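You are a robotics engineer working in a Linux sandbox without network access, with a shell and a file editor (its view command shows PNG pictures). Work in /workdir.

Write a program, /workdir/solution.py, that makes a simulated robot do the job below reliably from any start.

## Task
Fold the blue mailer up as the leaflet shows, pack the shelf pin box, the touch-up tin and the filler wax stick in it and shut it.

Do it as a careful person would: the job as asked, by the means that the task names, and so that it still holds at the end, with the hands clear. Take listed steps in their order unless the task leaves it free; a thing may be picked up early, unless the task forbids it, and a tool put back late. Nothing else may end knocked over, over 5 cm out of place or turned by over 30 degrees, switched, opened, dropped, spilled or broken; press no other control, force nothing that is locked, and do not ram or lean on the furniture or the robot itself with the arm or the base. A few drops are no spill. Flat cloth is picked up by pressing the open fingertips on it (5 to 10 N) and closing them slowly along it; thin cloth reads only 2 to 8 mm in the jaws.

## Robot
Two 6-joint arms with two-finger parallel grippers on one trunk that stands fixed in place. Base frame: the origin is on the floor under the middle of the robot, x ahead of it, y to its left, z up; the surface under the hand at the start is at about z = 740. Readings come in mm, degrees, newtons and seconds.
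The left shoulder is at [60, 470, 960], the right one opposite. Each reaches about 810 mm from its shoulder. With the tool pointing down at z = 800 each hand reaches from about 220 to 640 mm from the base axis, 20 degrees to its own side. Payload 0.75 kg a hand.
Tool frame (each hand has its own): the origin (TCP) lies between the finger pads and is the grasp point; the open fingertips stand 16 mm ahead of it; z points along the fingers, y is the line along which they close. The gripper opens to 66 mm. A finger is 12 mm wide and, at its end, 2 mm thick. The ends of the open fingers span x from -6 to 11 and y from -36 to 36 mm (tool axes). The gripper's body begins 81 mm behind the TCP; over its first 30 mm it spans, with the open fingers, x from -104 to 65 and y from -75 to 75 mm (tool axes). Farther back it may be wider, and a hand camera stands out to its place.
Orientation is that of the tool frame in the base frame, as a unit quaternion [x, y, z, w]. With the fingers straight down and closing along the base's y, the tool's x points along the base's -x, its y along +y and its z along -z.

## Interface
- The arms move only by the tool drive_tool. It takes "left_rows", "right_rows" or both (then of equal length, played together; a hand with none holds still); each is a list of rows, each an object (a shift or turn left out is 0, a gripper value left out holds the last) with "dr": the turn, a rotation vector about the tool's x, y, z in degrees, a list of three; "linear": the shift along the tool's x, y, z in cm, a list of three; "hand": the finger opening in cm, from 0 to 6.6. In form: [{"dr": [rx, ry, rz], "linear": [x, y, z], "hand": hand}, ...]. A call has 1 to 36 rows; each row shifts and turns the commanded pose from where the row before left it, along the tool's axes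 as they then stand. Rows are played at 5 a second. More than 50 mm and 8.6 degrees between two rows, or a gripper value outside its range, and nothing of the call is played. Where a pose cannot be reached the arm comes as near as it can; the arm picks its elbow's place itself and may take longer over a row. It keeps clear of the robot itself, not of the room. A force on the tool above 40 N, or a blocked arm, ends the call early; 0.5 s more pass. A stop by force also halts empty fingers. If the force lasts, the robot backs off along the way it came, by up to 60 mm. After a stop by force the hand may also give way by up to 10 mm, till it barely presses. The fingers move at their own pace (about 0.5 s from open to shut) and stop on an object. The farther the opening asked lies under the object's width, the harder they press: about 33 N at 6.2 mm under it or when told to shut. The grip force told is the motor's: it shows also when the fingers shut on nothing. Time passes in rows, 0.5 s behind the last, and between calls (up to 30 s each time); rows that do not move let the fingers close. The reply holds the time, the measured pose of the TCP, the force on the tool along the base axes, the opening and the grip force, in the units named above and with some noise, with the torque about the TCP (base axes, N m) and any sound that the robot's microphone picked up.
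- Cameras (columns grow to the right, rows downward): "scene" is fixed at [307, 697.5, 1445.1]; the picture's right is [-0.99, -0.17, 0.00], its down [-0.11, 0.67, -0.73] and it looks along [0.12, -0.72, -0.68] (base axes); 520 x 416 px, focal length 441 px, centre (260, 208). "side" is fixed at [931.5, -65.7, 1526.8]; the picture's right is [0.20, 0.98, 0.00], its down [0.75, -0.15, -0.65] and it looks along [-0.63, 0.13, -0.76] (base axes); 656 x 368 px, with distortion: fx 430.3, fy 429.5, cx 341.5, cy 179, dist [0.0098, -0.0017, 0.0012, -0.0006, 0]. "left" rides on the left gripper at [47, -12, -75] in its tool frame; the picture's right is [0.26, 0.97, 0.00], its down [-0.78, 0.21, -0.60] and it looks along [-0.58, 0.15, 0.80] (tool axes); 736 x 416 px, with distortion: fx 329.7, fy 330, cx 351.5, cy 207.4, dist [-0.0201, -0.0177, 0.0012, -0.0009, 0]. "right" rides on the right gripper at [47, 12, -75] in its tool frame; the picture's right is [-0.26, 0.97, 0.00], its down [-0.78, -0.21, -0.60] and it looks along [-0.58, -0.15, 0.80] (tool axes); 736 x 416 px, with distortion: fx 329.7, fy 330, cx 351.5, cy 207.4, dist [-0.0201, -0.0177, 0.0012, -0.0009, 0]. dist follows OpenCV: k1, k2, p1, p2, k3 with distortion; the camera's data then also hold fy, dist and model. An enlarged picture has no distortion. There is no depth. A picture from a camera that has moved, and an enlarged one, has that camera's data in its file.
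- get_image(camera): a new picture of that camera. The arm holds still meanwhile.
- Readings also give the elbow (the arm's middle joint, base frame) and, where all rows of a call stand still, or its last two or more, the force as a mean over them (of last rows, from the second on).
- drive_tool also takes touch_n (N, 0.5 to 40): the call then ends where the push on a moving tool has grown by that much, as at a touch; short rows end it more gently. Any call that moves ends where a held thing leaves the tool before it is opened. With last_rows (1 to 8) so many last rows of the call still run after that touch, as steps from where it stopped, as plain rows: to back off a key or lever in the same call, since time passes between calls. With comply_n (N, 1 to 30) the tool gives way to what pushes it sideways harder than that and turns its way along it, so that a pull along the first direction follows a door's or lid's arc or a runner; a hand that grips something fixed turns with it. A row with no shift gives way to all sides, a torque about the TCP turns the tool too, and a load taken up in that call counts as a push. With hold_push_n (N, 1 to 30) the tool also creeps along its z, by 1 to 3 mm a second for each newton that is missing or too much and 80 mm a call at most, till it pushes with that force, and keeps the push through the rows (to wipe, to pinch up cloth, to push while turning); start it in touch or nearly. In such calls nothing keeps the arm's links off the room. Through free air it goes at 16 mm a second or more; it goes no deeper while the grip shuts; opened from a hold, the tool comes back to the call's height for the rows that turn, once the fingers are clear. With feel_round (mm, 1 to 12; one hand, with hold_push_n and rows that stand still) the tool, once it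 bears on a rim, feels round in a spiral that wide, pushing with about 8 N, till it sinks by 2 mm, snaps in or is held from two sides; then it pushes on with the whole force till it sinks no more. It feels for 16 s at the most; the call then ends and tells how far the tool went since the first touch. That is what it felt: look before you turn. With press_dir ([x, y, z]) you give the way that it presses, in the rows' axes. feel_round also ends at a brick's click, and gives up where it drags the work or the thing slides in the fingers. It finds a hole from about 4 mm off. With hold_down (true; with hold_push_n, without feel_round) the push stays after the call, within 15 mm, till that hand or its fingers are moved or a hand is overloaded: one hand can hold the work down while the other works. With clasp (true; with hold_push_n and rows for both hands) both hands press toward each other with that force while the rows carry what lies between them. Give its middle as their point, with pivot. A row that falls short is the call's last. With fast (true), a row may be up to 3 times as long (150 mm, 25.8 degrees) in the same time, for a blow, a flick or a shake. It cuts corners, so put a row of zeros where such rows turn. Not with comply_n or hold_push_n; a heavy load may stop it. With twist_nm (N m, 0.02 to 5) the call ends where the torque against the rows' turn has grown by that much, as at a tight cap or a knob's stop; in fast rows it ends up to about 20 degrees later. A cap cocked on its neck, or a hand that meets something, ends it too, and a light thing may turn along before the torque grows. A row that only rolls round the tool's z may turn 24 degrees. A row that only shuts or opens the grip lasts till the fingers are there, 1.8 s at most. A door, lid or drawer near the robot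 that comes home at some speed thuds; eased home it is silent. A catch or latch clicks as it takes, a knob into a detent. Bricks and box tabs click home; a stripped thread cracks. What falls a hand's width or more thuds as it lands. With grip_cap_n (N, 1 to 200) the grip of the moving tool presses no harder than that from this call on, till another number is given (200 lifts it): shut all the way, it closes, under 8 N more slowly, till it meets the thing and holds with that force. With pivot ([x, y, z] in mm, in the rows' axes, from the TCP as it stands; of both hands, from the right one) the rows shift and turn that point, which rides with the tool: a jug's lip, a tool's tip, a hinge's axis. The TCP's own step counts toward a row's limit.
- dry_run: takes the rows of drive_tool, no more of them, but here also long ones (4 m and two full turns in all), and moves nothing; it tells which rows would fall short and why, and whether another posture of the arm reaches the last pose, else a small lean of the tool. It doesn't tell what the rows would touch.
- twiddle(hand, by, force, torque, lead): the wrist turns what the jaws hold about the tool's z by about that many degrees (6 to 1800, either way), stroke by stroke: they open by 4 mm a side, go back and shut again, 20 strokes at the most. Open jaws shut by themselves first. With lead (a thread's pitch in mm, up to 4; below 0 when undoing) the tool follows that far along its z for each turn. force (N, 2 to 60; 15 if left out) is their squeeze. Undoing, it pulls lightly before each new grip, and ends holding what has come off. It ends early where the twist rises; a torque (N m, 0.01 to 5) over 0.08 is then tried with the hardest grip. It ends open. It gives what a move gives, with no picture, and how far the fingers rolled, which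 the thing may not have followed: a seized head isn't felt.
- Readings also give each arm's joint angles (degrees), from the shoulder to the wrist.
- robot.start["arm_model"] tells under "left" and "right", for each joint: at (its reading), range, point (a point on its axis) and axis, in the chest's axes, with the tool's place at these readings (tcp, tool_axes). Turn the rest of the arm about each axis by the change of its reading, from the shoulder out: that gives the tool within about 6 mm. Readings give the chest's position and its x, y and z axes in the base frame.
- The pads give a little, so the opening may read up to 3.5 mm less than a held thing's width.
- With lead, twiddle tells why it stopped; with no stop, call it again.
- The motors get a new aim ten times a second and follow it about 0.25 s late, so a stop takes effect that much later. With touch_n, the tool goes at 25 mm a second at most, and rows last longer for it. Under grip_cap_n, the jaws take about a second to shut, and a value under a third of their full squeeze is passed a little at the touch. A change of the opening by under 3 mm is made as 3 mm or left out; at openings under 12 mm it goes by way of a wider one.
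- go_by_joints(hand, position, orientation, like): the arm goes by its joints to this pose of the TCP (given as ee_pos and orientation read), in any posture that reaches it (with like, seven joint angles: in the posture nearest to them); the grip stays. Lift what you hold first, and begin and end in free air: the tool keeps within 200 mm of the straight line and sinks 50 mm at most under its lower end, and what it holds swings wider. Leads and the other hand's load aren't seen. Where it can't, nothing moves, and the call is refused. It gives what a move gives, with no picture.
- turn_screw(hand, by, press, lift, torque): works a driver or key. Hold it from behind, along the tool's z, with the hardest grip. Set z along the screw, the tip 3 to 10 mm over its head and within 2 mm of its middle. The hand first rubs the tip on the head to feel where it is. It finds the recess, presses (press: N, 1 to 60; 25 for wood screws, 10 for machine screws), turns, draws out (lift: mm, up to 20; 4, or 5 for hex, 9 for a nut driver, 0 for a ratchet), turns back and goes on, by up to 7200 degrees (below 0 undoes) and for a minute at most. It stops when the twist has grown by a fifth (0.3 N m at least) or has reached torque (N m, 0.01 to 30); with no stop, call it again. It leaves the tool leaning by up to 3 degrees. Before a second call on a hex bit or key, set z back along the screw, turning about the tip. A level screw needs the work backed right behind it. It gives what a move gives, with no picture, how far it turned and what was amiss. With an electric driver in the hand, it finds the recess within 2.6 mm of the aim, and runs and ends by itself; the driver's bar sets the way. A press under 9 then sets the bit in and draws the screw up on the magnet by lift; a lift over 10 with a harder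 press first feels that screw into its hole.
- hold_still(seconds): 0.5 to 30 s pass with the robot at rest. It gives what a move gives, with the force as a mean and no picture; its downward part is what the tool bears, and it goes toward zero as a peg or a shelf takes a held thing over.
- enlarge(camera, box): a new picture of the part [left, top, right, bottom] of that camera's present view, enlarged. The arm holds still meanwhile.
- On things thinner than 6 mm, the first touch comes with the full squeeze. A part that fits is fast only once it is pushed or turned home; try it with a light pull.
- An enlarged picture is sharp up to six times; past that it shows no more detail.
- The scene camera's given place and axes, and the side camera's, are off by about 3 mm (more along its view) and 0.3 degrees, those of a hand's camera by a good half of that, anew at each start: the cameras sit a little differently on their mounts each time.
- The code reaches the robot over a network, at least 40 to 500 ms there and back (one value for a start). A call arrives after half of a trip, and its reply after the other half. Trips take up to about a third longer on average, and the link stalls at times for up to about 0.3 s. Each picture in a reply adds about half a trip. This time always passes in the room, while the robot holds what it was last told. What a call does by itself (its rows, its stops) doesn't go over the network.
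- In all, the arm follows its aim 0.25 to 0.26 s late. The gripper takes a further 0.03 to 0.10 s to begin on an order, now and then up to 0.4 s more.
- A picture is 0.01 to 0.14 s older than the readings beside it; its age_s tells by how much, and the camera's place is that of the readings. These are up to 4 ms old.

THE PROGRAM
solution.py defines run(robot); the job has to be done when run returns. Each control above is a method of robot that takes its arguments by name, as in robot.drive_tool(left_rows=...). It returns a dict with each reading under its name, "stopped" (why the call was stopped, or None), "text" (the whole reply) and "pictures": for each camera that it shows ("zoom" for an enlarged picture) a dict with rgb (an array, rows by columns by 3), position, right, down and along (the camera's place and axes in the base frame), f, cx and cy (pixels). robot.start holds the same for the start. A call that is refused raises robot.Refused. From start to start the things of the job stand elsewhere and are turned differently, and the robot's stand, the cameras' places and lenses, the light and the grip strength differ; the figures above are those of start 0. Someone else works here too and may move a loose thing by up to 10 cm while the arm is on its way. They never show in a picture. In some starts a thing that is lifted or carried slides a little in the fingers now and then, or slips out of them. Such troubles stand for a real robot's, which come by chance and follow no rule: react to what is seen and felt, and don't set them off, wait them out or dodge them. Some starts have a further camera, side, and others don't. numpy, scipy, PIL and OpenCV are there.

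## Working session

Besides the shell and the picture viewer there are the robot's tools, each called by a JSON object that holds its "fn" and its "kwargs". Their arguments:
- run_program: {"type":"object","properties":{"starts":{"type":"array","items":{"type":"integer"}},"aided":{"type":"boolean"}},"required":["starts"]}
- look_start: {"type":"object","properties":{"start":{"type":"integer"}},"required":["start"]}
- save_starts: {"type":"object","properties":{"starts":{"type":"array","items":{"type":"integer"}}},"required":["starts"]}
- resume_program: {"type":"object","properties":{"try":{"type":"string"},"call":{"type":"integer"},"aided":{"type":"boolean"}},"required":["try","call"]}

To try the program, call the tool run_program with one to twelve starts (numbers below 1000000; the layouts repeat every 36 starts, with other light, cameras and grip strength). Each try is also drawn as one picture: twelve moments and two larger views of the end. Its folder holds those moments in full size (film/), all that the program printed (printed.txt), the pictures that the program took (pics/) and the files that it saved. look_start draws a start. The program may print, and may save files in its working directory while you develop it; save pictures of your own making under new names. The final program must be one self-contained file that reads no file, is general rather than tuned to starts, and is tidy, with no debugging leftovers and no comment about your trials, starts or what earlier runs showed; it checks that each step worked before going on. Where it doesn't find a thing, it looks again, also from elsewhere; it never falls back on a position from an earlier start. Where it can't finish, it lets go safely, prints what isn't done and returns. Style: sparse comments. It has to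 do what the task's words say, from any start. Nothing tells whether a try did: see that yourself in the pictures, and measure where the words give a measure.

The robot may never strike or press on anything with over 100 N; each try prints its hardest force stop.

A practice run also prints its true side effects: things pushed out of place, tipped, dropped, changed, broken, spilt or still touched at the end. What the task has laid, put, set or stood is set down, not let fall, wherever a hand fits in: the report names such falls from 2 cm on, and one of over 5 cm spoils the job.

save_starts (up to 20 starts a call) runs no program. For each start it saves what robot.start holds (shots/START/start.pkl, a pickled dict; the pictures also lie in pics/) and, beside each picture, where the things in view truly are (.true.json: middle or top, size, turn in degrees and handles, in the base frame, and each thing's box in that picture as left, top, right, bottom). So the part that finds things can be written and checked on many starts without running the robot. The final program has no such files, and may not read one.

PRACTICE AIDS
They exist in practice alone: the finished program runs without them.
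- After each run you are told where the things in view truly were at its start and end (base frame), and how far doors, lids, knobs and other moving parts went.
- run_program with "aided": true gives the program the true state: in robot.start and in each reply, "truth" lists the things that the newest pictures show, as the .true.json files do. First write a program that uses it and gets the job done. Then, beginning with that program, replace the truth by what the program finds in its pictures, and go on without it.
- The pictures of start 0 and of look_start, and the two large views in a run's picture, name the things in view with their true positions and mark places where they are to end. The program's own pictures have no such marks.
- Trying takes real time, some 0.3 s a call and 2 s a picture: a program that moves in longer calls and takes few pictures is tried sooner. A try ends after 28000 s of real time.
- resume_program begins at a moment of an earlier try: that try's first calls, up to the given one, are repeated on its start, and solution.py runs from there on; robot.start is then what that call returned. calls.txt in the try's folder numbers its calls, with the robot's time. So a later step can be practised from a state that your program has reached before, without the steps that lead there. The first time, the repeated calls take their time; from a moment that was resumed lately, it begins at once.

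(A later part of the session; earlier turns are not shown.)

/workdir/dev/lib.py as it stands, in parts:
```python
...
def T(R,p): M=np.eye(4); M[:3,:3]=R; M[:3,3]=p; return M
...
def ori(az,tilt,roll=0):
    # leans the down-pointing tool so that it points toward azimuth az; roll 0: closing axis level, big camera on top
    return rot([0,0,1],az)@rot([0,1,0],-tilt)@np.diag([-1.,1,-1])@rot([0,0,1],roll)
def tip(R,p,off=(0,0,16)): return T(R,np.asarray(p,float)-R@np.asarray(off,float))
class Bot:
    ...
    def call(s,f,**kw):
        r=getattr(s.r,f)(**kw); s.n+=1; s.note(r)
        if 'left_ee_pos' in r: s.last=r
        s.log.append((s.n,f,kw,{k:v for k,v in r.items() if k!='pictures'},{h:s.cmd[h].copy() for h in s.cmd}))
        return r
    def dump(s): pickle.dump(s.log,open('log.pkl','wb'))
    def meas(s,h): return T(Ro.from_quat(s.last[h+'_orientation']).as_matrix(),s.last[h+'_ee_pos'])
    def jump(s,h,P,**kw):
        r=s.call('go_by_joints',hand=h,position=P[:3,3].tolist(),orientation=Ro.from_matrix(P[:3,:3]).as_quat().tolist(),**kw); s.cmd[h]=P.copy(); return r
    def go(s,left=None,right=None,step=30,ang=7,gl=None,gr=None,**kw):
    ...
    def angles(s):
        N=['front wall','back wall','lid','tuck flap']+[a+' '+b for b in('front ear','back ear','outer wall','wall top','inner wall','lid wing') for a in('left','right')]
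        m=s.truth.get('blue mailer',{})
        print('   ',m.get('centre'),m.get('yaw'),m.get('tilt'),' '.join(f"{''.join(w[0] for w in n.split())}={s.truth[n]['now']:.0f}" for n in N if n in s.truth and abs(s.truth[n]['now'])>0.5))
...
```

View /tmp/a.png

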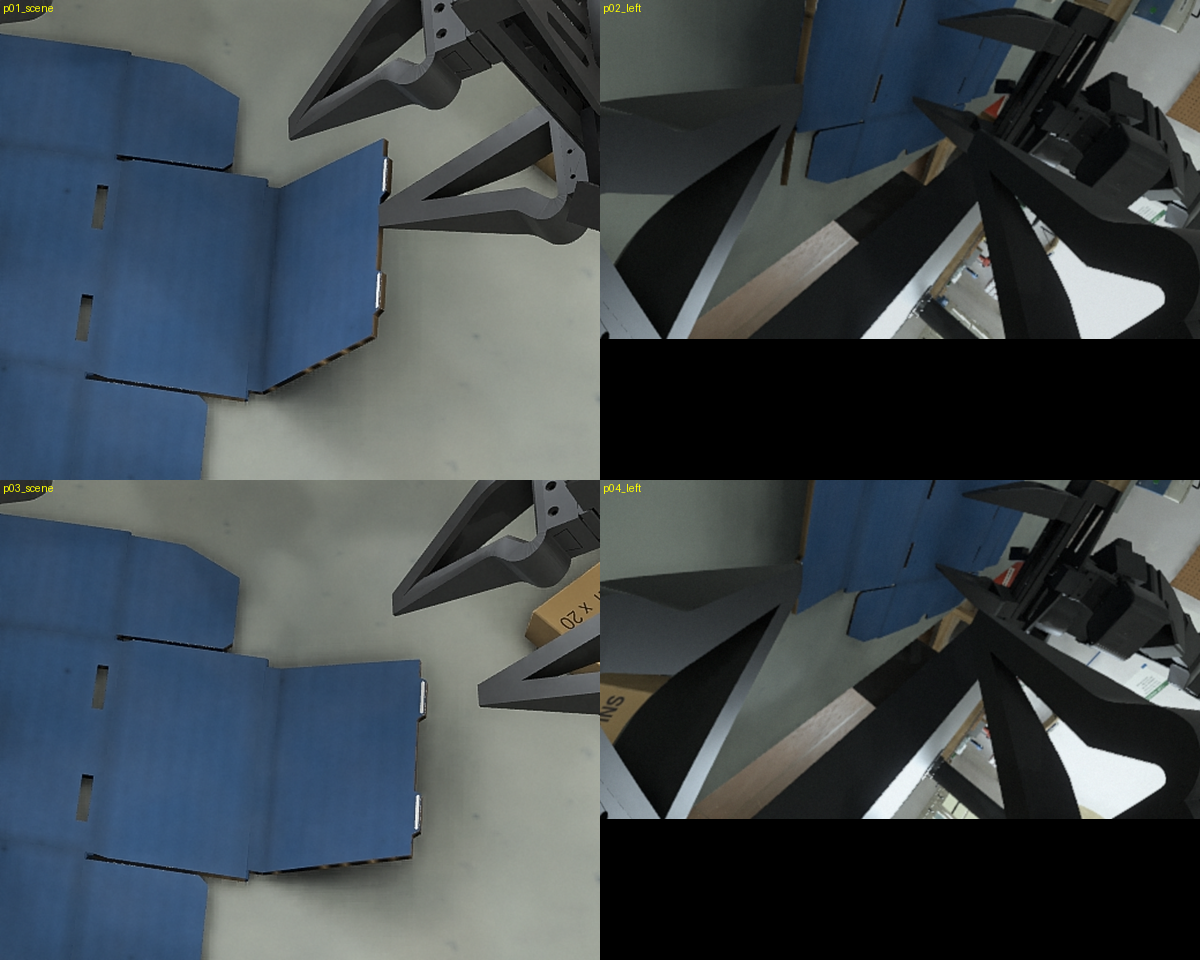

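```bash
cd /workdir
cat > dev/core.py <<'E'
import cv2
import numpy as np
from scipy.ndimage import gaussian_filter, map_coordinates
from scipy.spatial import ConvexHull
from scipy.spatial.transform import Rotation

inv, norm = np.linalg.inv, np.linalg.norm
HANDS = ('left', 'right')
SIGN = {'left': 1, 'right': -1}


def vec(*a):
    return np.array(a, float)


def unit(v):
    return np.asarray(v, float) / norm(v)


def spin(w):
    return cv2.Rodrigues(np.asarray(w, float))[0]


def rot(axis, deg):
    return spin(unit(axis) * np.radians(deg))


def rotvec(R):
    return Rotation.from_matrix(R).as_rotvec()


def frame(R, p):
    M = np.eye(4)
    M[:3, :3], M[:3, 3] = R, p
    return M


def about(axis, point, deg):
    R = rot(axis, deg)
    return frame(R, point - R @ point)


def apply(M, X):
    return np.asarray(X, float) @ M[:3, :3].T + M[:3, 3]


# ---------------------------------------------------------------- the blank
# Blank axes: u towards the lid, v to the left, w up; origin under the middle of the floor panel.

def blank_panels():
    def both(half):
        return half + [(u, -v) for u, v in half[::-1]]

    notch = [(-115.3 + 10.6 * np.sin(a), 10.8 * np.cos(a)) for a in np.radians([0, 30, 60, 85])]
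    corner = [(255.7 + 19 * np.sin(a), 58.7 + 19 * np.cos(a)) for a in np.radians([0, 22, 45, 68, 90])]
    ear = [(57.3, 90), (57.3, 137), (60.3, 140.2), (97.3, 140.2), (111.7, 115.3), (113.3, 90)]
    wing = [(117.7, 82), (121, 92.7), (125.7, 101), (133.3, 111), (143.3, 121), (162, 134.3),
            (194.7, 134.3), (213, 82)]
    table = [('floor', None, (0, 0), (1, 0), both([(-54, 93.3), (54, 93.3)]), []),
             ('front', 'floor', (-54, 0), (0, 1), both([(-54, 91), (-115.3, 91)] + notch), range(1, 10)),
             ('back', 'floor', (54, 0), (0, -1), both([(54, 91), (114.8, 91)]), []),
             ('lid', 'back', (114.8, 0), (0, -1), both([(114.8, 83.2), (219.1, 83.2)]), []),
             ('tuck', 'lid', (219.1, 0), (0, -1), both([(219.1, 77.7)] + corner), range(11))]
    for hand, s in SIGN.items():
        side = [('front ear', 'front', 90, [(-u, v) for u, v in ear], range(5)),
                ('back ear', 'back', 90, ear, range(5)),
                ('wing', 'lid', 82, wing, range(7)),
                ('outer', 'floor', 93.3, [(-55.6, 93.3), (-55.6, 154.3), (55.6, 154.3), (55.6, 93.3)], [0, 2]),
                ('top', hand + ' outer', 154.3, [(-51.7, 154.3), (-51.7, 161.1), (51.7, 161.1), (51.7, 154.3)], []),
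                ('inner', hand + ' top', 161.1,
                 [(-51.7, 161.1), (-48.7, 220.7), (48.7, 220.7), (51.7, 161.1)], range(3))]
        for name, parent, v0, outline, cut in side:
            table.append((hand + ' ' + name, parent, (0, s * v0), (s, 0), [(u, s * v) for u, v in outline], cut))
    return table


class Blank:
    """Rigid panels on hinges, with points along their cut edges."""

    def __init__(self):
        table = blank_panels()
        self.names = [t[0] for t in table]
        self.index = {n: i for i, n in enumerate(self.names)}
        self.parent = [self.index.get(t[1], -1) for t in table]
        self.pivot = np.array([(*t[2], 1.5) for t in table])
        self.axis = np.array([(*t[3], 0.) for t in table])
        self.outline = [np.array(t[4], float) for t in table]
        self.sides = [ConvexHull(o).equations for o in self.outline]
        self.moved_by = np.eye(len(table), dtype=bool)
        for i, p in enumerate(self.parent[1:], 1):
            self.moved_by[i] |= self.moved_by[p]
        cuts = []
        for i, (o, t) in enumerate(zip(self.outline, table)):
            turn = np.sign(np.sum(o[:, 0] * np.roll(o[:, 1], -1) - o[:, 1] * np.roll(o[:, 0], -1)))
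            cuts += [(i, o[k], o[k + 1], turn) for k in t[5]]
        for su in (1, -1):
            for sv in (1, -1):
                o = np.array([(17, 84.7), (39.7, 84.7), (39.7, 89.3), (17, 89.3)]) * (su, sv)
                cuts += [(0, o[k], o[(k + 1) % 4], -su * sv) for k in range(4)]
        rows = []
        for i, a, b, turn in cuts:
            along, length = unit(b - a), norm(b - a)
            n = max(1, round(length / 4))
            for s in (np.arange(n) + 0.5) / n:
                rows.append((i, *(a + s * (b - a)), along[1] * turn, -along[0] * turn))
        rows = np.array(rows)
        self.panel, self.point, self.out = rows[:, 0].astype(int), rows[:, 1:3], rows[:, 3:]

    def frames(self, pose, angles):
        F = [frame(rot([0, 0, 1], pose[3]), pose[:3])]
        for i in range(1, len(self.names)):
            F.append(F[self.parent[i]] @ about(self.axis[i], self.pivot[i], angles[i]))
        return np.array(F)

    def hits(self, F, eye, X):
        """Where the rays from eye through X meet each panel (1 is at X, inf is a miss)."""
        t = np.full((len(F), len(X)), np.inf)
        for i, M in enumerate(F):
            e, d = apply(inv(M), eye), (X - eye) @ M[:3, :3]
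            with np.errstate(divide='ignore', invalid='ignore'):
                s = (1.5 - e[2]) / d[:, 2]
                q = e[:2] + s[:, None] * d[:, :2]
                inside = (q @ self.sides[i][:, :2].T + self.sides[i][:, 2]).max(1) < 0
            t[i] = np.where(inside & (s > 0), s, np.inf)
        return t


BLANK = Blank()


# ---------------------------------------------------------------- the arms

def cuboid(x0, x1, y0, y1, z0, z1):
    return np.array([(x, y, z) for x in (x0, x1) for y in (y0, y1) for z in (z0, z1)], float)


def gripper_parts(gap):
    """Corner points of the gripper's convex parts, in tool axes."""
    sections = [(16, -4, 8, -1, 2), (-36, -24, 24, 4, 23), (-54, -31, 28, 6, 26), (-73, -19, 17, 8, 26)]
    parts = [np.array([(x, s * (gap / 2 + y), z) for z, x0, x1, y0, y1 in sections
                       for x in (x0, x1) for y in (y0, y1)], float) for s in (1, -1)]
    return parts + [cuboid(-42, 16, -76, 76, -100, -73), cuboid(-42, 22, -25, 25, -200, -100),
                    cuboid(-108, -42, -23, 23, -125, -85), cuboid(16, 65, -25, 25, -100, -70)]


class Arm:
    def __init__(self, model, chest):
        used = [i for i, a in enumerate(model['axis']) if norm(a) > 0.5]
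        self.used = used
        self.zero = np.array(model['at'], float)[used]
        self.range = np.array(model['range'], float)[used]
        self.point = np.array(model['point'], float)[used] + chest
        self.axis = np.array([unit(model['axis'][i]) for i in used])
        U, _, V = np.linalg.svd(np.array(model['tool_axes'], float).T)
        self.tool = frame(U @ V, np.array(model['tcp']) + chest)

    def chain(self, q):
        """The tool's pose and the joints' axes and places."""
        M, axes, points = np.eye(4), [], []
        for a, p, turn in zip(self.axis, self.point, q - self.zero):
            axes.append(M[:3, :3] @ a)
            points.append(apply(M, p))
            M = M @ about(a, p, turn)
        return M @ self.tool, np.array(axes), np.array(points)

    def solve(self, P, q):
        """Joint angles for the pose P, starting from q, and the miss in mm."""
        q = np.array(q, float)
        for _ in range(60):
            M, axes, points = self.chain(q)
            e = np.r_[P[:3, 3] - M[:3, 3], 200 * rotvec(P[:3, :3] @ M[:3, :3].T)]
            if norm(e) < 0.02:
                break
            J = np.hstack([np.cross(axes, M[:3, 3] - points), 200 * axes]).T
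            step = np.degrees(np.linalg.solve(J.T @ J + 30 * np.eye(6), J.T @ e))
            q = np.clip(q + step / max(1, abs(step).max() / 20), *self.range.T)
        return q, norm(e)


# ---------------------------------------------------------------- pictures

class View:
    def __init__(self, picture):
        U, _, V = np.linalg.svd(np.array([picture[k] for k in ('right', 'down', 'along')], float).T)
        self.pose = frame(U @ V, picture['position'])
        self.f = vec(picture['f'], picture.get('fy', picture['f']))
        self.centre = vec(picture['cx'], picture['cy']) - 0.5
        self.dist = np.array(picture.get('dist', np.zeros(5)), float)
        self.rgb = gaussian_filter(np.asarray(picture['rgb'], np.float32), (0.7, 0.7, 0))
        self.size = vec(*self.rgb.shape[1::-1])
        red, green, blue = np.moveaxis(self.rgb, 2, 0)
        self.blue = blue - red
        self.hue = self.blue / (red + green + blue + 30)
        self.slope = np.gradient(self.blue)[::-1]
        self.hidden = np.zeros(self.blue.shape, np.uint8)

    def project(self, X):
        c = (X - self.pose[:3, 3]) @ self.pose[:3, :3]
        p = np.clip(c[..., :2] / np.maximum(c[..., 2:], 1), -40, 40)
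        k1, k2, p1, p2, _ = self.dist
        x, y = p[..., 0], p[..., 1]
        r2 = np.minimum(x * x + y * y, 2.2)
        k = 1 + k1 * r2 + k2 * r2 * r2
        p = np.stack([x * k + 2 * p1 * x * y + p2 * (r2 + 2 * x * x),
                      y * k + 2 * p2 * x * y + p1 * (r2 + 2 * y * y)], -1)
        return p * self.f + self.centre

    def depth(self, X):
        return (X - self.pose[:3, 3]) @ self.pose[:3, 2]

    def sample(self, image, p, order=1):
        return map_coordinates(image, [p[..., 1], p[..., 0]], order=order, mode='nearest')

    def hide(self, parts, margin):
        mask = np.zeros_like(self.hidden)
        for X in parts:
            d = self.depth(X) - 8
            front, behind = X[d > 0], X[d <= 0]
            if len(front):
                s = (d[d > 0, None] / (d[d > 0, None] - d[d <= 0]))[..., None]
                X = np.vstack([front, (front[:, None] * (1 - s) + behind * s).reshape(-1, 3)])
                cv2.fillConvexPoly(mask, cv2.convexHull(self.project(X).astype(np.int32)), 1)
        self.hidden |= cv2.dilate(mask, np.ones((2 * margin + 1,) * 2, np.uint8))

    def shows(self, p):
        return np.all((p > 2) & (p < self.size - 3), -1) & (self.sample(self.hidden, p, 0) == 0)


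def edge_points(view, F):
    """The blank's cut edges that should show as blue against something else."""
    eye, M = view.pose[:3, 3], F[BLANK.panel]
    face = np.einsum('ni,ni->n', M[:, :3, 2], eye - M[:, :3, 3]) - 1.5
    local = np.c_[BLANK.point, np.where(face > 0, 3., 0.)]
    X = np.einsum('nij,nj->ni', M[:, :3, :3], local) + M[:, :3, 3]
    out = np.einsum('nij,nj->ni', M[:, :3, :2], BLANK.out)
    p, dist = view.project(X), norm(eye - X, axis=1)
    along = view.project(X + np.cross(M[:, :3, 2], out)) - p
    n = np.c_[along[:, 1], -along[:, 0]] / (norm(along, axis=1)[:, None] + 1e-9)
    n *= np.sign(np.sum(n * (view.project(X + out) - p), 1))[:, None]
    keep = np.flatnonzero(view.shows(p) & (view.depth(X) > 30) & (abs(face) > 0.15 * dist))
    X, out, p, n, dist, panel = X[keep], out[keep], p[keep], n[keep], dist[keep], BLANK.panel[keep]
    own = (panel, np.arange(len(X)))
    t = BLANK.hits(F, eye, X - out)
    t[own] = np.inf
    seen = t.min(0, initial=np.inf) > 1 - 2 / dist
    t = BLANK.hits(F, eye, X + 3 * out)
    t[own] = np.inf
    seen &= t.min(0, initial=np.inf) > 1 - 2 / dist
    clear = np.isinf(t.min(0, initial=np.inf))
    rim = 3 * np.sum(out * (eye - X), 1) / dist * view.f[0] / dist
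    use = seen & (clear | (rim > 1.5))
    return X[use], p[use], n[use], panel[use]


def find_edges(view, p, n, reach):
    """How far along n the blue ends, and whether it does."""
    s = np.arange(-reach - 3, reach + 3.1, 0.5)
    q = p[:, None] + s[:, None] * n[:, None]
    gx, gy = (view.sample(g, q) for g in view.slope)
    fall = -(gx * n[:, :1] + gy * n[:, 1:])
    hue, shown = view.sample(view.hue, q), view.shows(q)
    inner, outer = np.roll(hue, 5, 1), np.minimum(np.roll(hue, -2, 1), np.roll(hue, -4, 1))
    good = (inner > 0.1) & (outer < 0.75 * inner) & (fall > 0.9 * np.hypot(gx, gy)) & (fall > 2.5)
    good &= (fall >= np.roll(fall, 1, 1)) & (fall > np.roll(fall, -1, 1)) & (abs(s) <= reach)
    good &= np.roll(shown, 5, 1) & np.roll(shown, -5, 1)
    score = np.where(good, np.minimum(fall, 10) / (1 + (1.5 * s / reach) ** 2), 0)
    k, i = np.clip(score.argmax(1), 1, len(s) - 2), np.arange(len(p))
    a, b, c = fall[i, k - 1], fall[i, k], fall[i, k + 1]
    return s[k] + 0.25 * (c - a) / np.maximum(2 * b - a - c, 1e-6), score[i, k] > 0


def edge_gradient(view, X, p, n):
    """Pixels along n for each mm that X moves along the base axes."""
    return np.stack([np.sum((view.project(X + 0.1 * e) - p) * n, 1) / 0.1 for e in np.eye(3)], 1)


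def shifted(M, twist):
    return frame(spin(twist[3:]) @ M[:3, :3], M[:3, 3] + twist[:3])
E
cat > dev/fitcam.py <<'E'
from core import *
def fit_camera(view,F,sig=(10,0.06),reaches=(40,30,20,14,10,7,5,4,3,3)):
    P0=view.pose.copy(); x=np.zeros(6); W0=np.diag(1/np.repeat(sig,3)**2)
    for reach in reaches:
        X,p,n,panel=edge_points(view,F)
        if len(X)<10: return None
        d,ok=find_edges(view,p,n,reach); g=edge_gradient(view,X,p,n)
        J=-np.c_[g,np.cross(X-view.pose[:3,3],g)][ok]; r=d[ok]; dx=np.zeros(6)
        for c in (reach,reach/2,reach/4,reach/4):
            w=1/(1+((r-J@dx)/c)**2)**2/max(1,reach/4)**2
            H=J.T@(J*w[:,None]); dx=np.linalg.solve(H+W0,J.T@(w*r)-W0@x)
        x+=dx; view.pose=shifted(P0,x)
    res=r-J@dx
    return dict(x=x,H=H,n=len(X),good=int((abs(res)<1).sum()),rms=float(np.sqrt(np.mean(np.minimum(res**2,1)))),X=X[ok],res=res,g=g[ok],panel=panel[ok])
def draw(view,F,rgb=None,k=1):
    im=np.ascontiguousarray((view.rgb if rgb is None else rgb).astype(np.uint8)); im[view.hidden>0]=im[view.hidden>0]*0.7+[40,0,0]
    im=cv2.resize(im,None,fx=k,fy=k,interpolation=cv2.INTER_CUBIC)
    X,p,n,panel=edge_points(view,F); d,ok=find_edges(view,p,n,2)
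    for a,o in zip(p,ok): cv2.circle(im,tuple(np.round(((a+0.5)*k-0.5)*8).astype(int)),8,(0,255,0) if o else (255,60,0),-1,cv2.LINE_AA,3)
    return im
def tile(ims,cols,w,path='/tmp/a.png'):
    ims=[cv2.resize(i,(w,int(i.shape[0]*w/i.shape[1])),interpolation=cv2.INTER_AREA) for i in ims]; h=max(i.shape[0] for i in ims)
    W=np.zeros((h*((len(ims)+cols-1)//cols),cols*w,3),np.uint8)
    for k,i in enumerate(ims): W[k//cols*h:k//cols*h+i.shape[0],k%cols*w:k%cols*w+w]=i
    cv2.imwrite(path,W[...,::-1])
E
cat > solution.py <<'E'
import sys; sys.path.insert(0,'/workdir/dev')
from lib import *
import core
def run(robot):
    b=Bot(robot); M=frame(b); rng=np.random.default_rng(1); data=[]
    cams={}
    for h,s in (('left',1),('right',-1)):
        o='right' if h=='left' else 'left'
        b.jump(o,T(ori(0,0),[300,-s*400,1000]))
        arm=core.Arm(robot.start['arm_model'][h],np.array(robot.start['chest position'])); n=0
        while n<22:
            tilt=rng.uniform(0,45); az=-s*rng.uniform(30,100); roll=rng.choice([0,90,-90,130,-130])+rng.uniform(-20,20)
            P=M@tip(ori(az,tilt,roll),[rng.uniform(-90,130),s*rng.uniform(-20,220),rng.uniform(60,200)])
            q0=np.array(b.last[h+'_joint angles'])[arm.used]
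            q,miss=arm.solve(P,q0)
            if miss>0.1 or q[4]<10: continue
            _,_,pts=arm.chain(q)
            if pts[4][0]<200 and pts[4][2]<1000: continue
            c=(P@[47,-12*s,-75,1])[:3]; d=P[:3,:3]@[-.58,.15*s,.8]
            if d[2]>-0.4: continue
            hit=inv(M)@np.r_[c+d*(740-c[2])/d[2],1]
            if not(-110<hit[0]<200 and abs(hit[1])<190): continue
            try:
                like=np.zeros(7); like[arm.used]=q
                b.jump(h,P,like=like.tolist())
            except Exception as e: print('refused',str(e)[:150]); continue
            n+=1; p=b.call('get_image',camera=h)['pictures'][h]
            data.append(dict(hand=h,pic=p,last={k:v for k,v in b.last.items() if k not in('pictures','truth','text')},cmd=P,qc=q))
        b.jump(h,T(ori(0,0),[300,s*400,1000]))
    fixed={}
    for c in ('scene','side'):
        fixed[c]=b.call('get_image',camera=c)['pictures'][c]
    pickle.dump(dict(data=data,start=robot.start,truth=b.truth,fixed=fixed),open('cal.pkl','wb'))
E
```

```text
(no output)
```

{"fn": "run_program", "kwargs": {"starts": [6,2,24], "aided": true}}

```text
start 6: the program ran to its end; ended at 127 s after 94 calls; force stops 0; side effects: none; picture: runs/008_start6/film.png
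truly, at the start (base frame, mm): blue mailer middle [336.0, 65.0, 741.0], turned -99.0 degrees; shelf pin box middle [313.0, 374.0, 749.0], turned -55.0 degrees; blue mailer inside top [340.0, 64.0, 743.0], turned -99.0 degrees; touch-up tin middle [561.0, 285.0, 749.0], turned -98.0 degrees; filler wax stick middle [417.0, -232.0, 748.0], turned 9.0 degrees; blue mailer right wall top middle [311.0, -91.0, 741.0], turned to 0.0 degrees (shut 90.0, open 0.0); blue mailer right outer wall middle [316.0, -58.0, 741.0], turned to -0.0 degrees (shut 90.0, open 0.0); blue mailer right inner wall middle [305.0, -124.0, 741.0], turned to 0.0 degrees (shut 90.0, open 0.0); blue mailer right back ear middle [400.0, -61.0, 741.0], turned to 0.0 degrees (shut 90.0, open 0.0); blue mailer right front ear middle [236.0, -34.0, 741.0], turned to -0.0 degrees (shut 90.0, open 0.0); blue mailer right lid wing middle [485.0, -66.0, 741.0], turned to 0.0 degrees (shut 90.0, open 0.0); blue mailer left inner wall middle [368.0, 253.0, 741.0], turned to 0.0 degrees (shut 90.0, open 0.0); blue mailer back wall middle [420.0, 51.0, 741.0], turned to -0.0 degrees (shut 90.0, open 0.0); blue mailer left wall top middle [362.0, 220.0, 741.0], turned to 0.0 degrees (shut 90.0, open 0.0); blue mailer front wall middle [253.0, 78.0, 741.0], turned to 0.0 degrees (shut 90.0, open 0.0); blue mailer left outer wall middle [357.0, 187.0, 741.0], turned to -0.0 degrees (shut 90.0, open 0.0)
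truly, at the end (base frame, mm): blue mailer middle [336.0, 65.0, 741.0], turned -99.0 degrees; shelf pin box middle [313.0, 374.0, 749.0], turned -55.0 degrees; blue mailer inside top [340.0, 64.0, 743.0], turned -99.0 degrees; touch-up tin middle [561.0, 285.0, 749.0], turned -98.0 degrees; filler wax stick middle [417.0, -232.0, 748.0], turned 9.0 degrees; blue mailer left inner wall middle [368.0, 253.0, 741.0], turned to 0.0 degrees (shut 90.0, open 0.0); blue mailer left wall top middle [362.0, 220.0, 741.0], turned to 0.0 degrees (shut 90.0, open 0.0); blue mailer left front ear middle [273.0, 190.0, 741.0], turned to -0.0 degrees (shut 90.0, open 0.0); blue mailer left outer wall middle [357.0, 187.0, 741.0], turned to -0.0 degrees (shut 90.0, open 0.0); blue mailer left back ear middle [437.0, 163.0, 741.0], turned to 0.0 degrees (shut 90.0, open 0.0); blue mailer right inner wall middle [305.0, -124.0, 741.0], turned to 0.0 degrees (shut 90.0, open 0.0); blue mailer right wall top middle [311.0, -91.0, 741.0], turned to 0.0 degrees (shut 90.0, open 0.0); blue mailer front wall middle [253.0, 78.0, 741.0], turned to 0.0 degrees (shut 90.0, open 0.0); blue mailer left lid wing middle [519.0, 140.0, 741.0], turned to 0.0 degrees (shut 90.0, open 0.0); blue mailer right outer wall middle [316.0, -58.0, 741.0], turned to -0.0 degrees (shut 90.0, open 0.0); blue mailer right back ear middle [400.0, -61.0, 741.0], turned to 0.0 degrees (shut 90.0, open 0.0)
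truly, parts that move: blue mailer right wall top turns from 90 (shut) to 0 (open) degrees: 0 at the start, 0 to 0 on the way, 0 at the end; blue mailer right outer wall turns from 90 (shut) to 0 (open) degrees: -0 at the start, -0 to -0 on the way, -0 at the end; blue mailer right inner wall turns from 90 (shut) to 0 (open) degrees: 0 at the start, 0 to 0 on the way, 0 at the end; blue mailer right back ear turns from 90 (shut) to 0 (open) degrees: 0 at the start, 0 to 0 on the way, 0 at the end; blue mailer right front ear turns from 90 (shut) to 0 (open) degrees: -0 at the start, -0 to -0 on the way, -0 at the end; blue mailer right lid wing turns from 90 (shut) to 0 (open) degrees: 0 at the start, 0 to 0 on the way, 0 at the end; blue mailer left inner wall turns from 90 (shut) to 0 (open) degrees: 0 at the start, 0 to 0 on the way, 0 at the end; blue mailer back wall turns from 90 (shut) to 0 (open) degrees: -0 at the start, -0 to -0 on the way, -0 at the end

start 2: the program ran to its end; ended at 107 s after 94 calls; force stops 0; side effects: none; picture: runs/008_start2/film.png
truly, at the start (base frame, mm): blue mailer middle [355.0, 51.0, 741.0], turned -98.0 degrees; shelf pin box middle [428.0, 408.0, 749.0], turned -58.0 degrees; blue mailer inside top [359.0, 51.0, 743.0], turned -98.0 degrees; touch-up tin middle [602.0, 251.0, 749.0], turned -122.0 degrees; filler wax stick middle [445.0, -258.0, 748.0], turned -22.0 degrees; blue mailer right outer wall middle [338.0, -71.0, 741.0], turned to -0.0 degrees (shut 90.0, open 0.0); blue mailer right wall top middle [333.0, -105.0, 741.0], turned to 0.0 degrees (shut 90.0, open 0.0); blue mailer right back ear middle [421.0, -73.0, 741.0], turned to 0.0 degrees (shut 90.0, open 0.0); blue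 mailer right front ear middle [257.0, -50.0, 741.0], turned to -0.0 degrees (shut 90.0, open 0.0); blue mailer right inner wall middle [328.0, -138.0, 741.0], turned to 0.0 degrees (shut 90.0, open 0.0); blue mailer left inner wall middle [381.0, 241.0, 741.0], turned to 0.0 degrees (shut 90.0, open 0.0); blue mailer back wall middle [439.0, 40.0, 741.0], turned to -0.0 degrees (shut 90.0, open 0.0); blue mailer left wall top middle [376.0, 208.0, 741.0], turned to 0.0 degrees (shut 90.0, open 0.0); blue mailer front wall middle [271.0, 63.0, 741.0], turned to 0.0 degrees (shut 90.0, open 0.0); blue mailer right lid wing middle [506.0, -75.0, 741.0], turned to 0.0 degrees (shut 90.0, open 0.0); blue mailer left outer wall middle [372.0, 174.0, 741.0], turned to -0.0 degrees (shut 90.0, open 0.0)
truly, at the end (base frame, mm): blue mailer middle [355.0, 51.0, 741.0], turned -98.0 degrees; shelf pin box middle [428.0, 408.0, 749.0], turned -58.0 degrees; blue mailer inside top [359.0, 51.0, 743.0], turned -98.0 degrees; touch-up tin middle [602.0, 251.0, 749.0], turned -122.0 degrees; filler wax stick middle [445.0, -258.0, 748.0], turned -22.0 degrees; blue mailer left inner wall middle [381.0, 241.0, 741.0], turned to 0.0 degrees (shut 90.0, open 0.0); blue mailer left wall top middle [376.0, 208.0, 741.0], turned to 0.0 degrees (shut 90.0, open 0.0); blue mailer left front ear middle [288.0, 176.0, 741.0], turned to -0.0 degrees (shut 90.0, open 0.0); blue mailer left outer wall middle [372.0, 174.0, 741.0], turned to -0.0 degrees (shut 90.0, open 0.0); blue mailer right inner wall middle [328.0, -138.0, 741.0], turned to 0.0 degrees (shut 90.0, open 0.0); blue mailer left back ear middle [453.0, 153.0, 741.0], turned to 0.0 degrees (shut 90.0, open 0.0); blue mailer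 right wall top middle [333.0, -105.0, 741.0], turned to 0.0 degrees (shut 90.0, open 0.0); blue mailer right outer wall middle [338.0, -71.0, 741.0], turned to -0.0 degrees (shut 90.0, open 0.0); blue mailer front wall middle [271.0, 63.0, 741.0], turned to 0.0 degrees (shut 90.0, open 0.0); blue mailer right back ear middle [421.0, -73.0, 741.0], turned to 0.0 degrees (shut 90.0, open 0.0); blue mailer right front ear middle [257.0, -50.0, 741.0], turned to -0.0 degrees (shut 90.0, open 0.0)
truly, parts that move: blue mailer right outer wall turns from 90 (shut) to 0 (open) degrees: -0 at the start, -0 to -0 on the way, -0 at the end; blue mailer right wall top turns from 90 (shut) to 0 (open) degrees: 0 at the start, 0 to 0 on the way, 0 at the end; blue mailer right back ear turns from 90 (shut) to 0 (open) degrees: 0 at the start, 0 to 0 on the way, 0 at the end; blue mailer right front ear turns from 90 (shut) to 0 (open) degrees: -0 at the start, -0 to -0 on the way, -0 at the end; blue mailer right inner wall turns from 90 (shut) to 0 (open) degrees: 0 at the start, 0 to 0 on the way, 0 at the end; blue mailer left inner wall turns from 90 (shut) to 0 (open) degrees: 0 at the start, 0 to 0 on the way, 0 at the end; blue mailer back wall turns from 90 (shut) to 0 (open) degrees: -0 at the start, -0 to -0 on the way, -0 at the end; blue mailer left wall top turns from 90 (shut) to 0 (open) degrees: 0 at the start, 0 to 0 on the way, 0 at the end

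start 24: the program ran to its end; ended at 106 s after 94 calls; force stops 0; side effects: none; picture: runs/008_start24/film.png
truly, at the start (base frame, mm): blue mailer middle [339.0, 17.0, 741.0], turned -87.0 degrees; shelf pin box middle [440.0, 306.0, 749.0], turned -62.0 degrees; blue mailer inside top [343.0, 17.0, 743.0], turned -87.0 degrees; touch-up tin middle [442.0, 410.0, 749.0], turned -102.0 degrees; filler wax stick middle [638.0, -150.0, 748.0], turned -15.0 degrees; blue mailer right front ear middle [262.0, -101.0, 741.0], turned to -0.0 degrees (shut 90.0, open 0.0); blue mailer front wall middle [255.0, 13.0, 741.0], turned to 0.0 degrees (shut 90.0, open 0.0); blue mailer right outer wall middle [346.0, -107.0, 741.0], turned to -0.0 degrees (shut 90.0, open 0.0); blue mailer right wall top middle [348.0, -141.0, 741.0], turned to 0.0 degrees (shut 90.0, open 0.0); blue mailer right inner wall middle [349.0, -174.0, 741.0], turned to 0.0 degrees (shut 90.0, open 0.0); blue mailer right back ear middle [428.0, -92.0, 741.0], turned to 0.0 degrees (shut 90.0, open 0.0); blue mailer back wall middle [424.0, 22.0, 741.0], turned to -0.0 degrees (shut 90.0, open 0.0); blue mailer left inner wall middle [329.0, 208.0, 741.0], turned to 0.0 degrees (shut 90.0, open 0.0); blue mailer left front ear middle [250.0, 126.0, 741.0], turned to -0.0 degrees (shut 90.0, open 0.0); blue mailer left wall top middle [331.0, 175.0, 741.0], turned to 0.0 degrees (shut 90.0, open 0.0); blue mailer left outer wall middle [332.0, 141.0, 741.0], turned to -0.0 degrees (shut 90.0, open 0.0)
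truly, at the end (base frame, mm): blue mailer middle [339.0, 17.0, 741.0], turned -87.0 degrees; shelf pin box middle [440.0, 306.0, 749.0], turned -62.0 degrees; blue mailer inside top [343.0, 17.0, 743.0], turned -87.0 degrees; touch-up tin middle [442.0, 410.0, 749.0], turned -102.0 degrees; filler wax stick middle [638.0, -150.0, 748.0], turned -15.0 degrees; blue mailer left inner wall middle [329.0, 208.0, 741.0], turned to 0.0 degrees (shut 90.0, open 0.0); blue mailer right inner wall middle [349.0, -174.0, 741.0], turned to 0.0 degrees (shut 90.0, open 0.0); blue mailer left wall top middle [331.0, 175.0, 741.0], turned to 0.0 degrees (shut 90.0, open 0.0); blue mailer right wall top middle [348.0, -141.0, 741.0], turned to 0.0 degrees (shut 90.0, open 0.0); blue mailer left outer wall middle [332.0, 141.0, 741.0], turned to -0.0 degrees (shut 90.0, open 0.0); blue mailer left front ear middle [250.0, 126.0, 741.0], turned to -0.0 degrees (shut 90.0, open 0.0); blue mailer left back ear middle [416.0, 135.0, 741.0], turned to 0.0 degrees (shut 90.0, open 0.0); blue mailer right outer wall middle [346.0, -107.0, 741.0], turned to -0.0 degrees (shut 90.0, open 0.0); blue mailer right front ear middle [262.0, -101.0, 741.0], turned to -0.0 degrees (shut 90.0, open 0.0); blue mailer right back ear middle [428.0, -92.0, 741.0], turned to 0.0 degrees (shut 90.0, open 0.0); blue mailer left lid wing middle [501.0, 130.0, 741.0], turned to 0.0 degrees (shut 90.0, open 0.0)
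truly, parts that move: blue mailer right front ear turns from 90 (shut) to 0 (open) degrees: -0 at the start, -0 to -0 on the way, -0 at the end; blue mailer front wall turns from 90 (shut) to 0 (open) degrees: 0 at the start, 0 to 0 on the way, 0 at the end; blue mailer right outer wall turns from 90 (shut) to 0 (open) degrees: -0 at the start, -0 to -0 on the way, -0 at the end; blue mailer right wall top turns from 90 (shut) to 0 (open) degrees: 0 at the start, 0 to 0 on the way, 0 at the end; blue mailer right inner wall turns from 90 (shut) to 0 (open) degrees: 0 at the start, 0 to 0 on the way, 0 at the end; blue mailer right back ear turns from 90 (shut) to 0 (open) degrees: 0 at the start, 0 to 0 on the way, 0 at the end; blue mailer back wall turns from 90 (shut) to 0 (open) degrees: -0 at the start, -0 to -0 on the way, -0 at the end; blue mailer left inner wall turns from 90 (shut) to 0 (open) degrees: 0 at the start, 0 to 0 on the way, 0 at the end
```

```bash
cd /workdir
cat > dev/cal1.py <<'E'
import sys,pickle; sys.path.insert(0,'/workdir/dev')
from fitcam import *
np.set_printoptions(precision=1,suppress=True,linewidth=200)
def truepose(T):
    P=[];Q=[]
    for n,t in T.items():
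        if 'pivot' in t:
            k={'front wall':'front','back wall':'back','tuck flap':'tuck'}.get(n,n.replace(' wall top',' top').replace(' wall','').replace('lid wing','wing'))
            i=BLANK.index[k]; p=BLANK.pivot[i][:2].copy()
            if 'front ear' in k: p[0]=-85.3
            if 'back ear' in k: p[0]=85.3
            if 'wing' in k: p[0]=165.7
            P.append(p);Q.append(t['pivot'][:2])
    P=np.array(P)@[1,1j];Q=np.array(Q)@[1,1j]; a=np.angle(np.vdot(P-P.mean(),Q-Q.mean())); c=Q.mean()-np.exp(1j*a)*P.mean()
    return vec(c.real,c.imag,740,np.degrees(a))
if __name__=='__main__':
  for st in (6,2,24):
    D=pickle.load(open(f'/workdir/runs/008_start{st}/cal.pkl','rb')); pose=truepose(D['truth']); F=BLANK.frames(pose,np.zeros(17)); ims=[]; out=[]
    for d in D['data']:
        h=d['hand']; v=View(d['pic']); tool=frame(Rotation.from_quat(d['last'][h+'_orientation']).as_matrix(),d['last'][h+'_ee_pos'])
        v.hide([apply(tool,p) for p in gripper_parts(66)[:2]],3); C0=v.pose.copy()
        r=fit_camera(v,F)
        if r is None: continue
        arm=Arm(D['start']['arm_model'][h],np.array(D['start']['chest position'])); q=np.array(d['last'][h+'_joint angles'])[arm.used]; M=arm.chain(q)[0]
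        true=v.pose@inv(C0)@tool
        if st==6: print(h[0],r['n'],r['good'],round(r['rms'],2),'tip err',apply(true,[0,0,16])-apply(tool,[0,0,16]),'rot',np.degrees(r['x'][3:]),'fk',M[:3,3]-tool[:3,3],'q',q,'dq',q-d['qc'])
        ims.append(draw(v,F)); out.append(dict(hand=h,q=q,qc=d['qc'],tool=tool,C0=C0,C=v.pose,**r))
    pickle.dump(out,open(f'/tmp/cal{st}.pkl','wb'))
    if st==6: tile(ims[0:44:4],3,560)
E
time python3 dev/cal1.py | awk 'NR%2==1'
```

```text
l 144 128 0.38 tip err [ 0.5 -0.4 -1.7] rot [ 0.6  0.2 -1.3] fk [-0.5 -0.3 -0.5] q [ 34.4  23.9  98.5  17.1  46.  -34.5] dq [-0.1  0.3 -0.1 -0.5  0.5  0.7]
l 277 253 0.39 tip err [ 0.2  1.7 -0.9] rot [ 0.7  0.8 -1.3] fk [-0.   0.2 -0.6] q [  26.9   21.5   85.4    8.2   70.7 -144.6] dq [ 0.2  0.1  1.  -0.2 -0.5 -0.3]
l 293 250 0.41 tip err [-0.6  0.3 -1.1] rot [ 0.3  0.5 -1.3] fk [-0.3  0.1 -0.3] q [ 26.9   8.4 114.9  18.9  52.7 -80.4] dq [ 0.1  2.2 -0.4 -0.5  0.6 -0.1]
l 169 157 0.44 tip err [ 2.7  1.7 -2.3] rot [ 1.2 -0.  -1.1] fk [-0.3  0.  -0.8] q [49.5 38.2 70.9  0.9 68.6 71.9] dq [-0.2  0.4  0.7  0.4 -0.2 -0. ]
l 152 127 0.41 tip err [ 2.3  1.7 -3.2] rot [ 1.2 -0.2 -1.2] fk [ 0.1 -0.1 -0.1] q [ 53.6  14.3 118.    7.8  30.2  88.4] dq [-0.2  2.1 -0.   0.2  0.1 -0.3]
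l 180 156 0.4 tip err [ 1.1 -2.4 -0.4] rot [-0.2 -0.2 -1.4] fk [-0.4 -0.1 -0.5] q [ 36.   10.7 139.2  84.9  31.2   2.4] dq [-0.1  1.8 -0.2 -0.3  0.1 -0.1]
l 211 186 0.39 tip err [ 1.4 -2.  -0.9] rot [ 0.  -0.  -1.4] fk [-0.5 -0.5 -0.4] q [ 32.7  15.7 121.6  67.4  40.5  12.4] dq [ 0.3  2.1 -0.  -0.  -0.4 -0.1]
l 150 134 0.41 tip err [ 1.1  2.6 -3.6] rot [ 1.  -0.2 -1.3] fk [-0.4  0.  -0.2] q [ 44.4   6.7 126.2  13.4  30.9 113.7] dq [-0.   1.9  0.  -0.3  0.1  0.2]
l 185 150 0.35 tip err [-0.6  1.2 -3.3] rot [ 0.1  0.2 -1.6] fk [-0.1 -0.3  0.1] q [ 35.9  42.7  82.1  54.6  45.3 160.6] dq [-0.1  0.3  0.7 -0.1 -0.2 -0.4]
l 105 91 0.4 tip err [ 1.   0.3 -2.7] rot [ 0.4  0.3 -1.5] fk [-0.2  0.  -0.5] q [ 42.6  42.4  74.   21.4  55.6 -49.8] dq [ 0.1  0.4  0.7 -0.2  0.2  0.4]
l 296 253 0.32 tip err [ 0.8 -3.5 -0.5] rot [-0.  -0.4 -1.3] fk [-0.4 -0.4 -0.6] q [ 48.   -0.7 141.3  89.4  16.2 -30.1] dq [ 0.   1.7 -0.3 -1.7  0.5  1.7]
r 200 193 0.37 tip err [ 0.5  1.6 -0. ] rot [-1.1 -1.1  3.2] fk [0.1 0.1 0.2] q [ 68.5  39.4  63.   -0.2  76.  -14.3] dq [-0.1  0.3  0.7 -0.1 -0.1  0.2]
r 192 157 0.45 tip err [-0.   2.  -1.1] rot [-2.  -2.2  3.1] fk [ 0.2 -0.1 -0. ] q [ 59.4  19.6 106.6  -5.9  14.3 123.8] dq [ 0.1  0.3  0.6  0.1  0.6 -0.6]
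r 214 185 0.35 tip err [-5.5  4.3 -3.2] rot [-1.1 -1.9  3.7] fk [-0.3 -0.1 -0.5] q [ 47.5  26.9 106.5  67.5  18.4 166.7] dq [ 0.2  2.5 -0.1 -0.4  0.  -0.3]
r 212 186 0.37 tip err [ 1.9  1.7 -0.2] rot [-1.3 -1.4  3.6] fk [-0.1  0.3  0. ] q [ 63.7  17.  110.2  -1.5  38.6  74.5] dq [-0.   2.2 -0.1  0.2 -0.1 -0.6]
r 113 99 0.48 tip err [ 1.9  0.4 -0.5] rot [-1.7 -1.6  2.7] fk [-0.2  0.1 -0.3] q [ 58.1  57.2  43.2  -6.4  62.9 102. ] dq [-0.1  0.4  0.9  0.2 -0.2 -0.2]
r 199 188 0.38 tip err [-1.4  1.9 -2. ] rot [-1.2 -1.6  3.4] fk [-0.  -0.4  0. ] q [ 52.8  26.8  87.2  13.5  49.  -39. ] dq [-0.1  0.3  0.8  0.1 -0.2  0.3]
r 173 153 0.45 tip err [1.4 3.2 0.9] rot [-1.9 -2.2  2.8] fk [ 0.4 -0.7 -0.7] q [ 68.5  32.9  95.9 -41.7  23.9 156.5] dq [-0.2  0.2  0.9 -0.  -0.   0.1]
r 318 264 0.33 tip err [ 0.2  4.  -0.8] rot [-2.2 -1.6  3.4] fk [-0.  -0.3  0. ] q [ 56.4  18.3 121.5 -52.7  17.4 -26.2] dq [-0.2  2.1 -0.2  0.3  0.4  0. ]
r 240 225 0.33 tip err [-0.1  0.7 -1.5] rot [-1.9 -1.3  3.3] fk [ 0.1 -0.1 -0.1] q [ 54.1   8.3 110.9  -4.7  37.8 -94.5] dq [-0.3  2.2  0.6  0.6 -0.   0.1]
r 189 169 0.43 tip err [-0.8  1.7 -1.8] rot [-1.4 -1.3  3.4] fk [-0.4 -0.2 -0.6] q [ 51.1  39.6  71.8   7.1  56.7 -36.1] dq [-0.1  0.2  1.2 -0.1 -0.4 -0.3]
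r 243 228 0.4 tip err [ 0.8  1.5 -0.9] rot [-1.4 -0.9  3.3] fk [-0.2 -0.1  0.1] q [ 54.7  30.2  82.1  -0.6  65.1 -12.6] dq [-0.1  2.5  0.  -0.3 -0.2  0.4]
real	0m7.776s
user	0m7.580s
sys	0m0.308s
```

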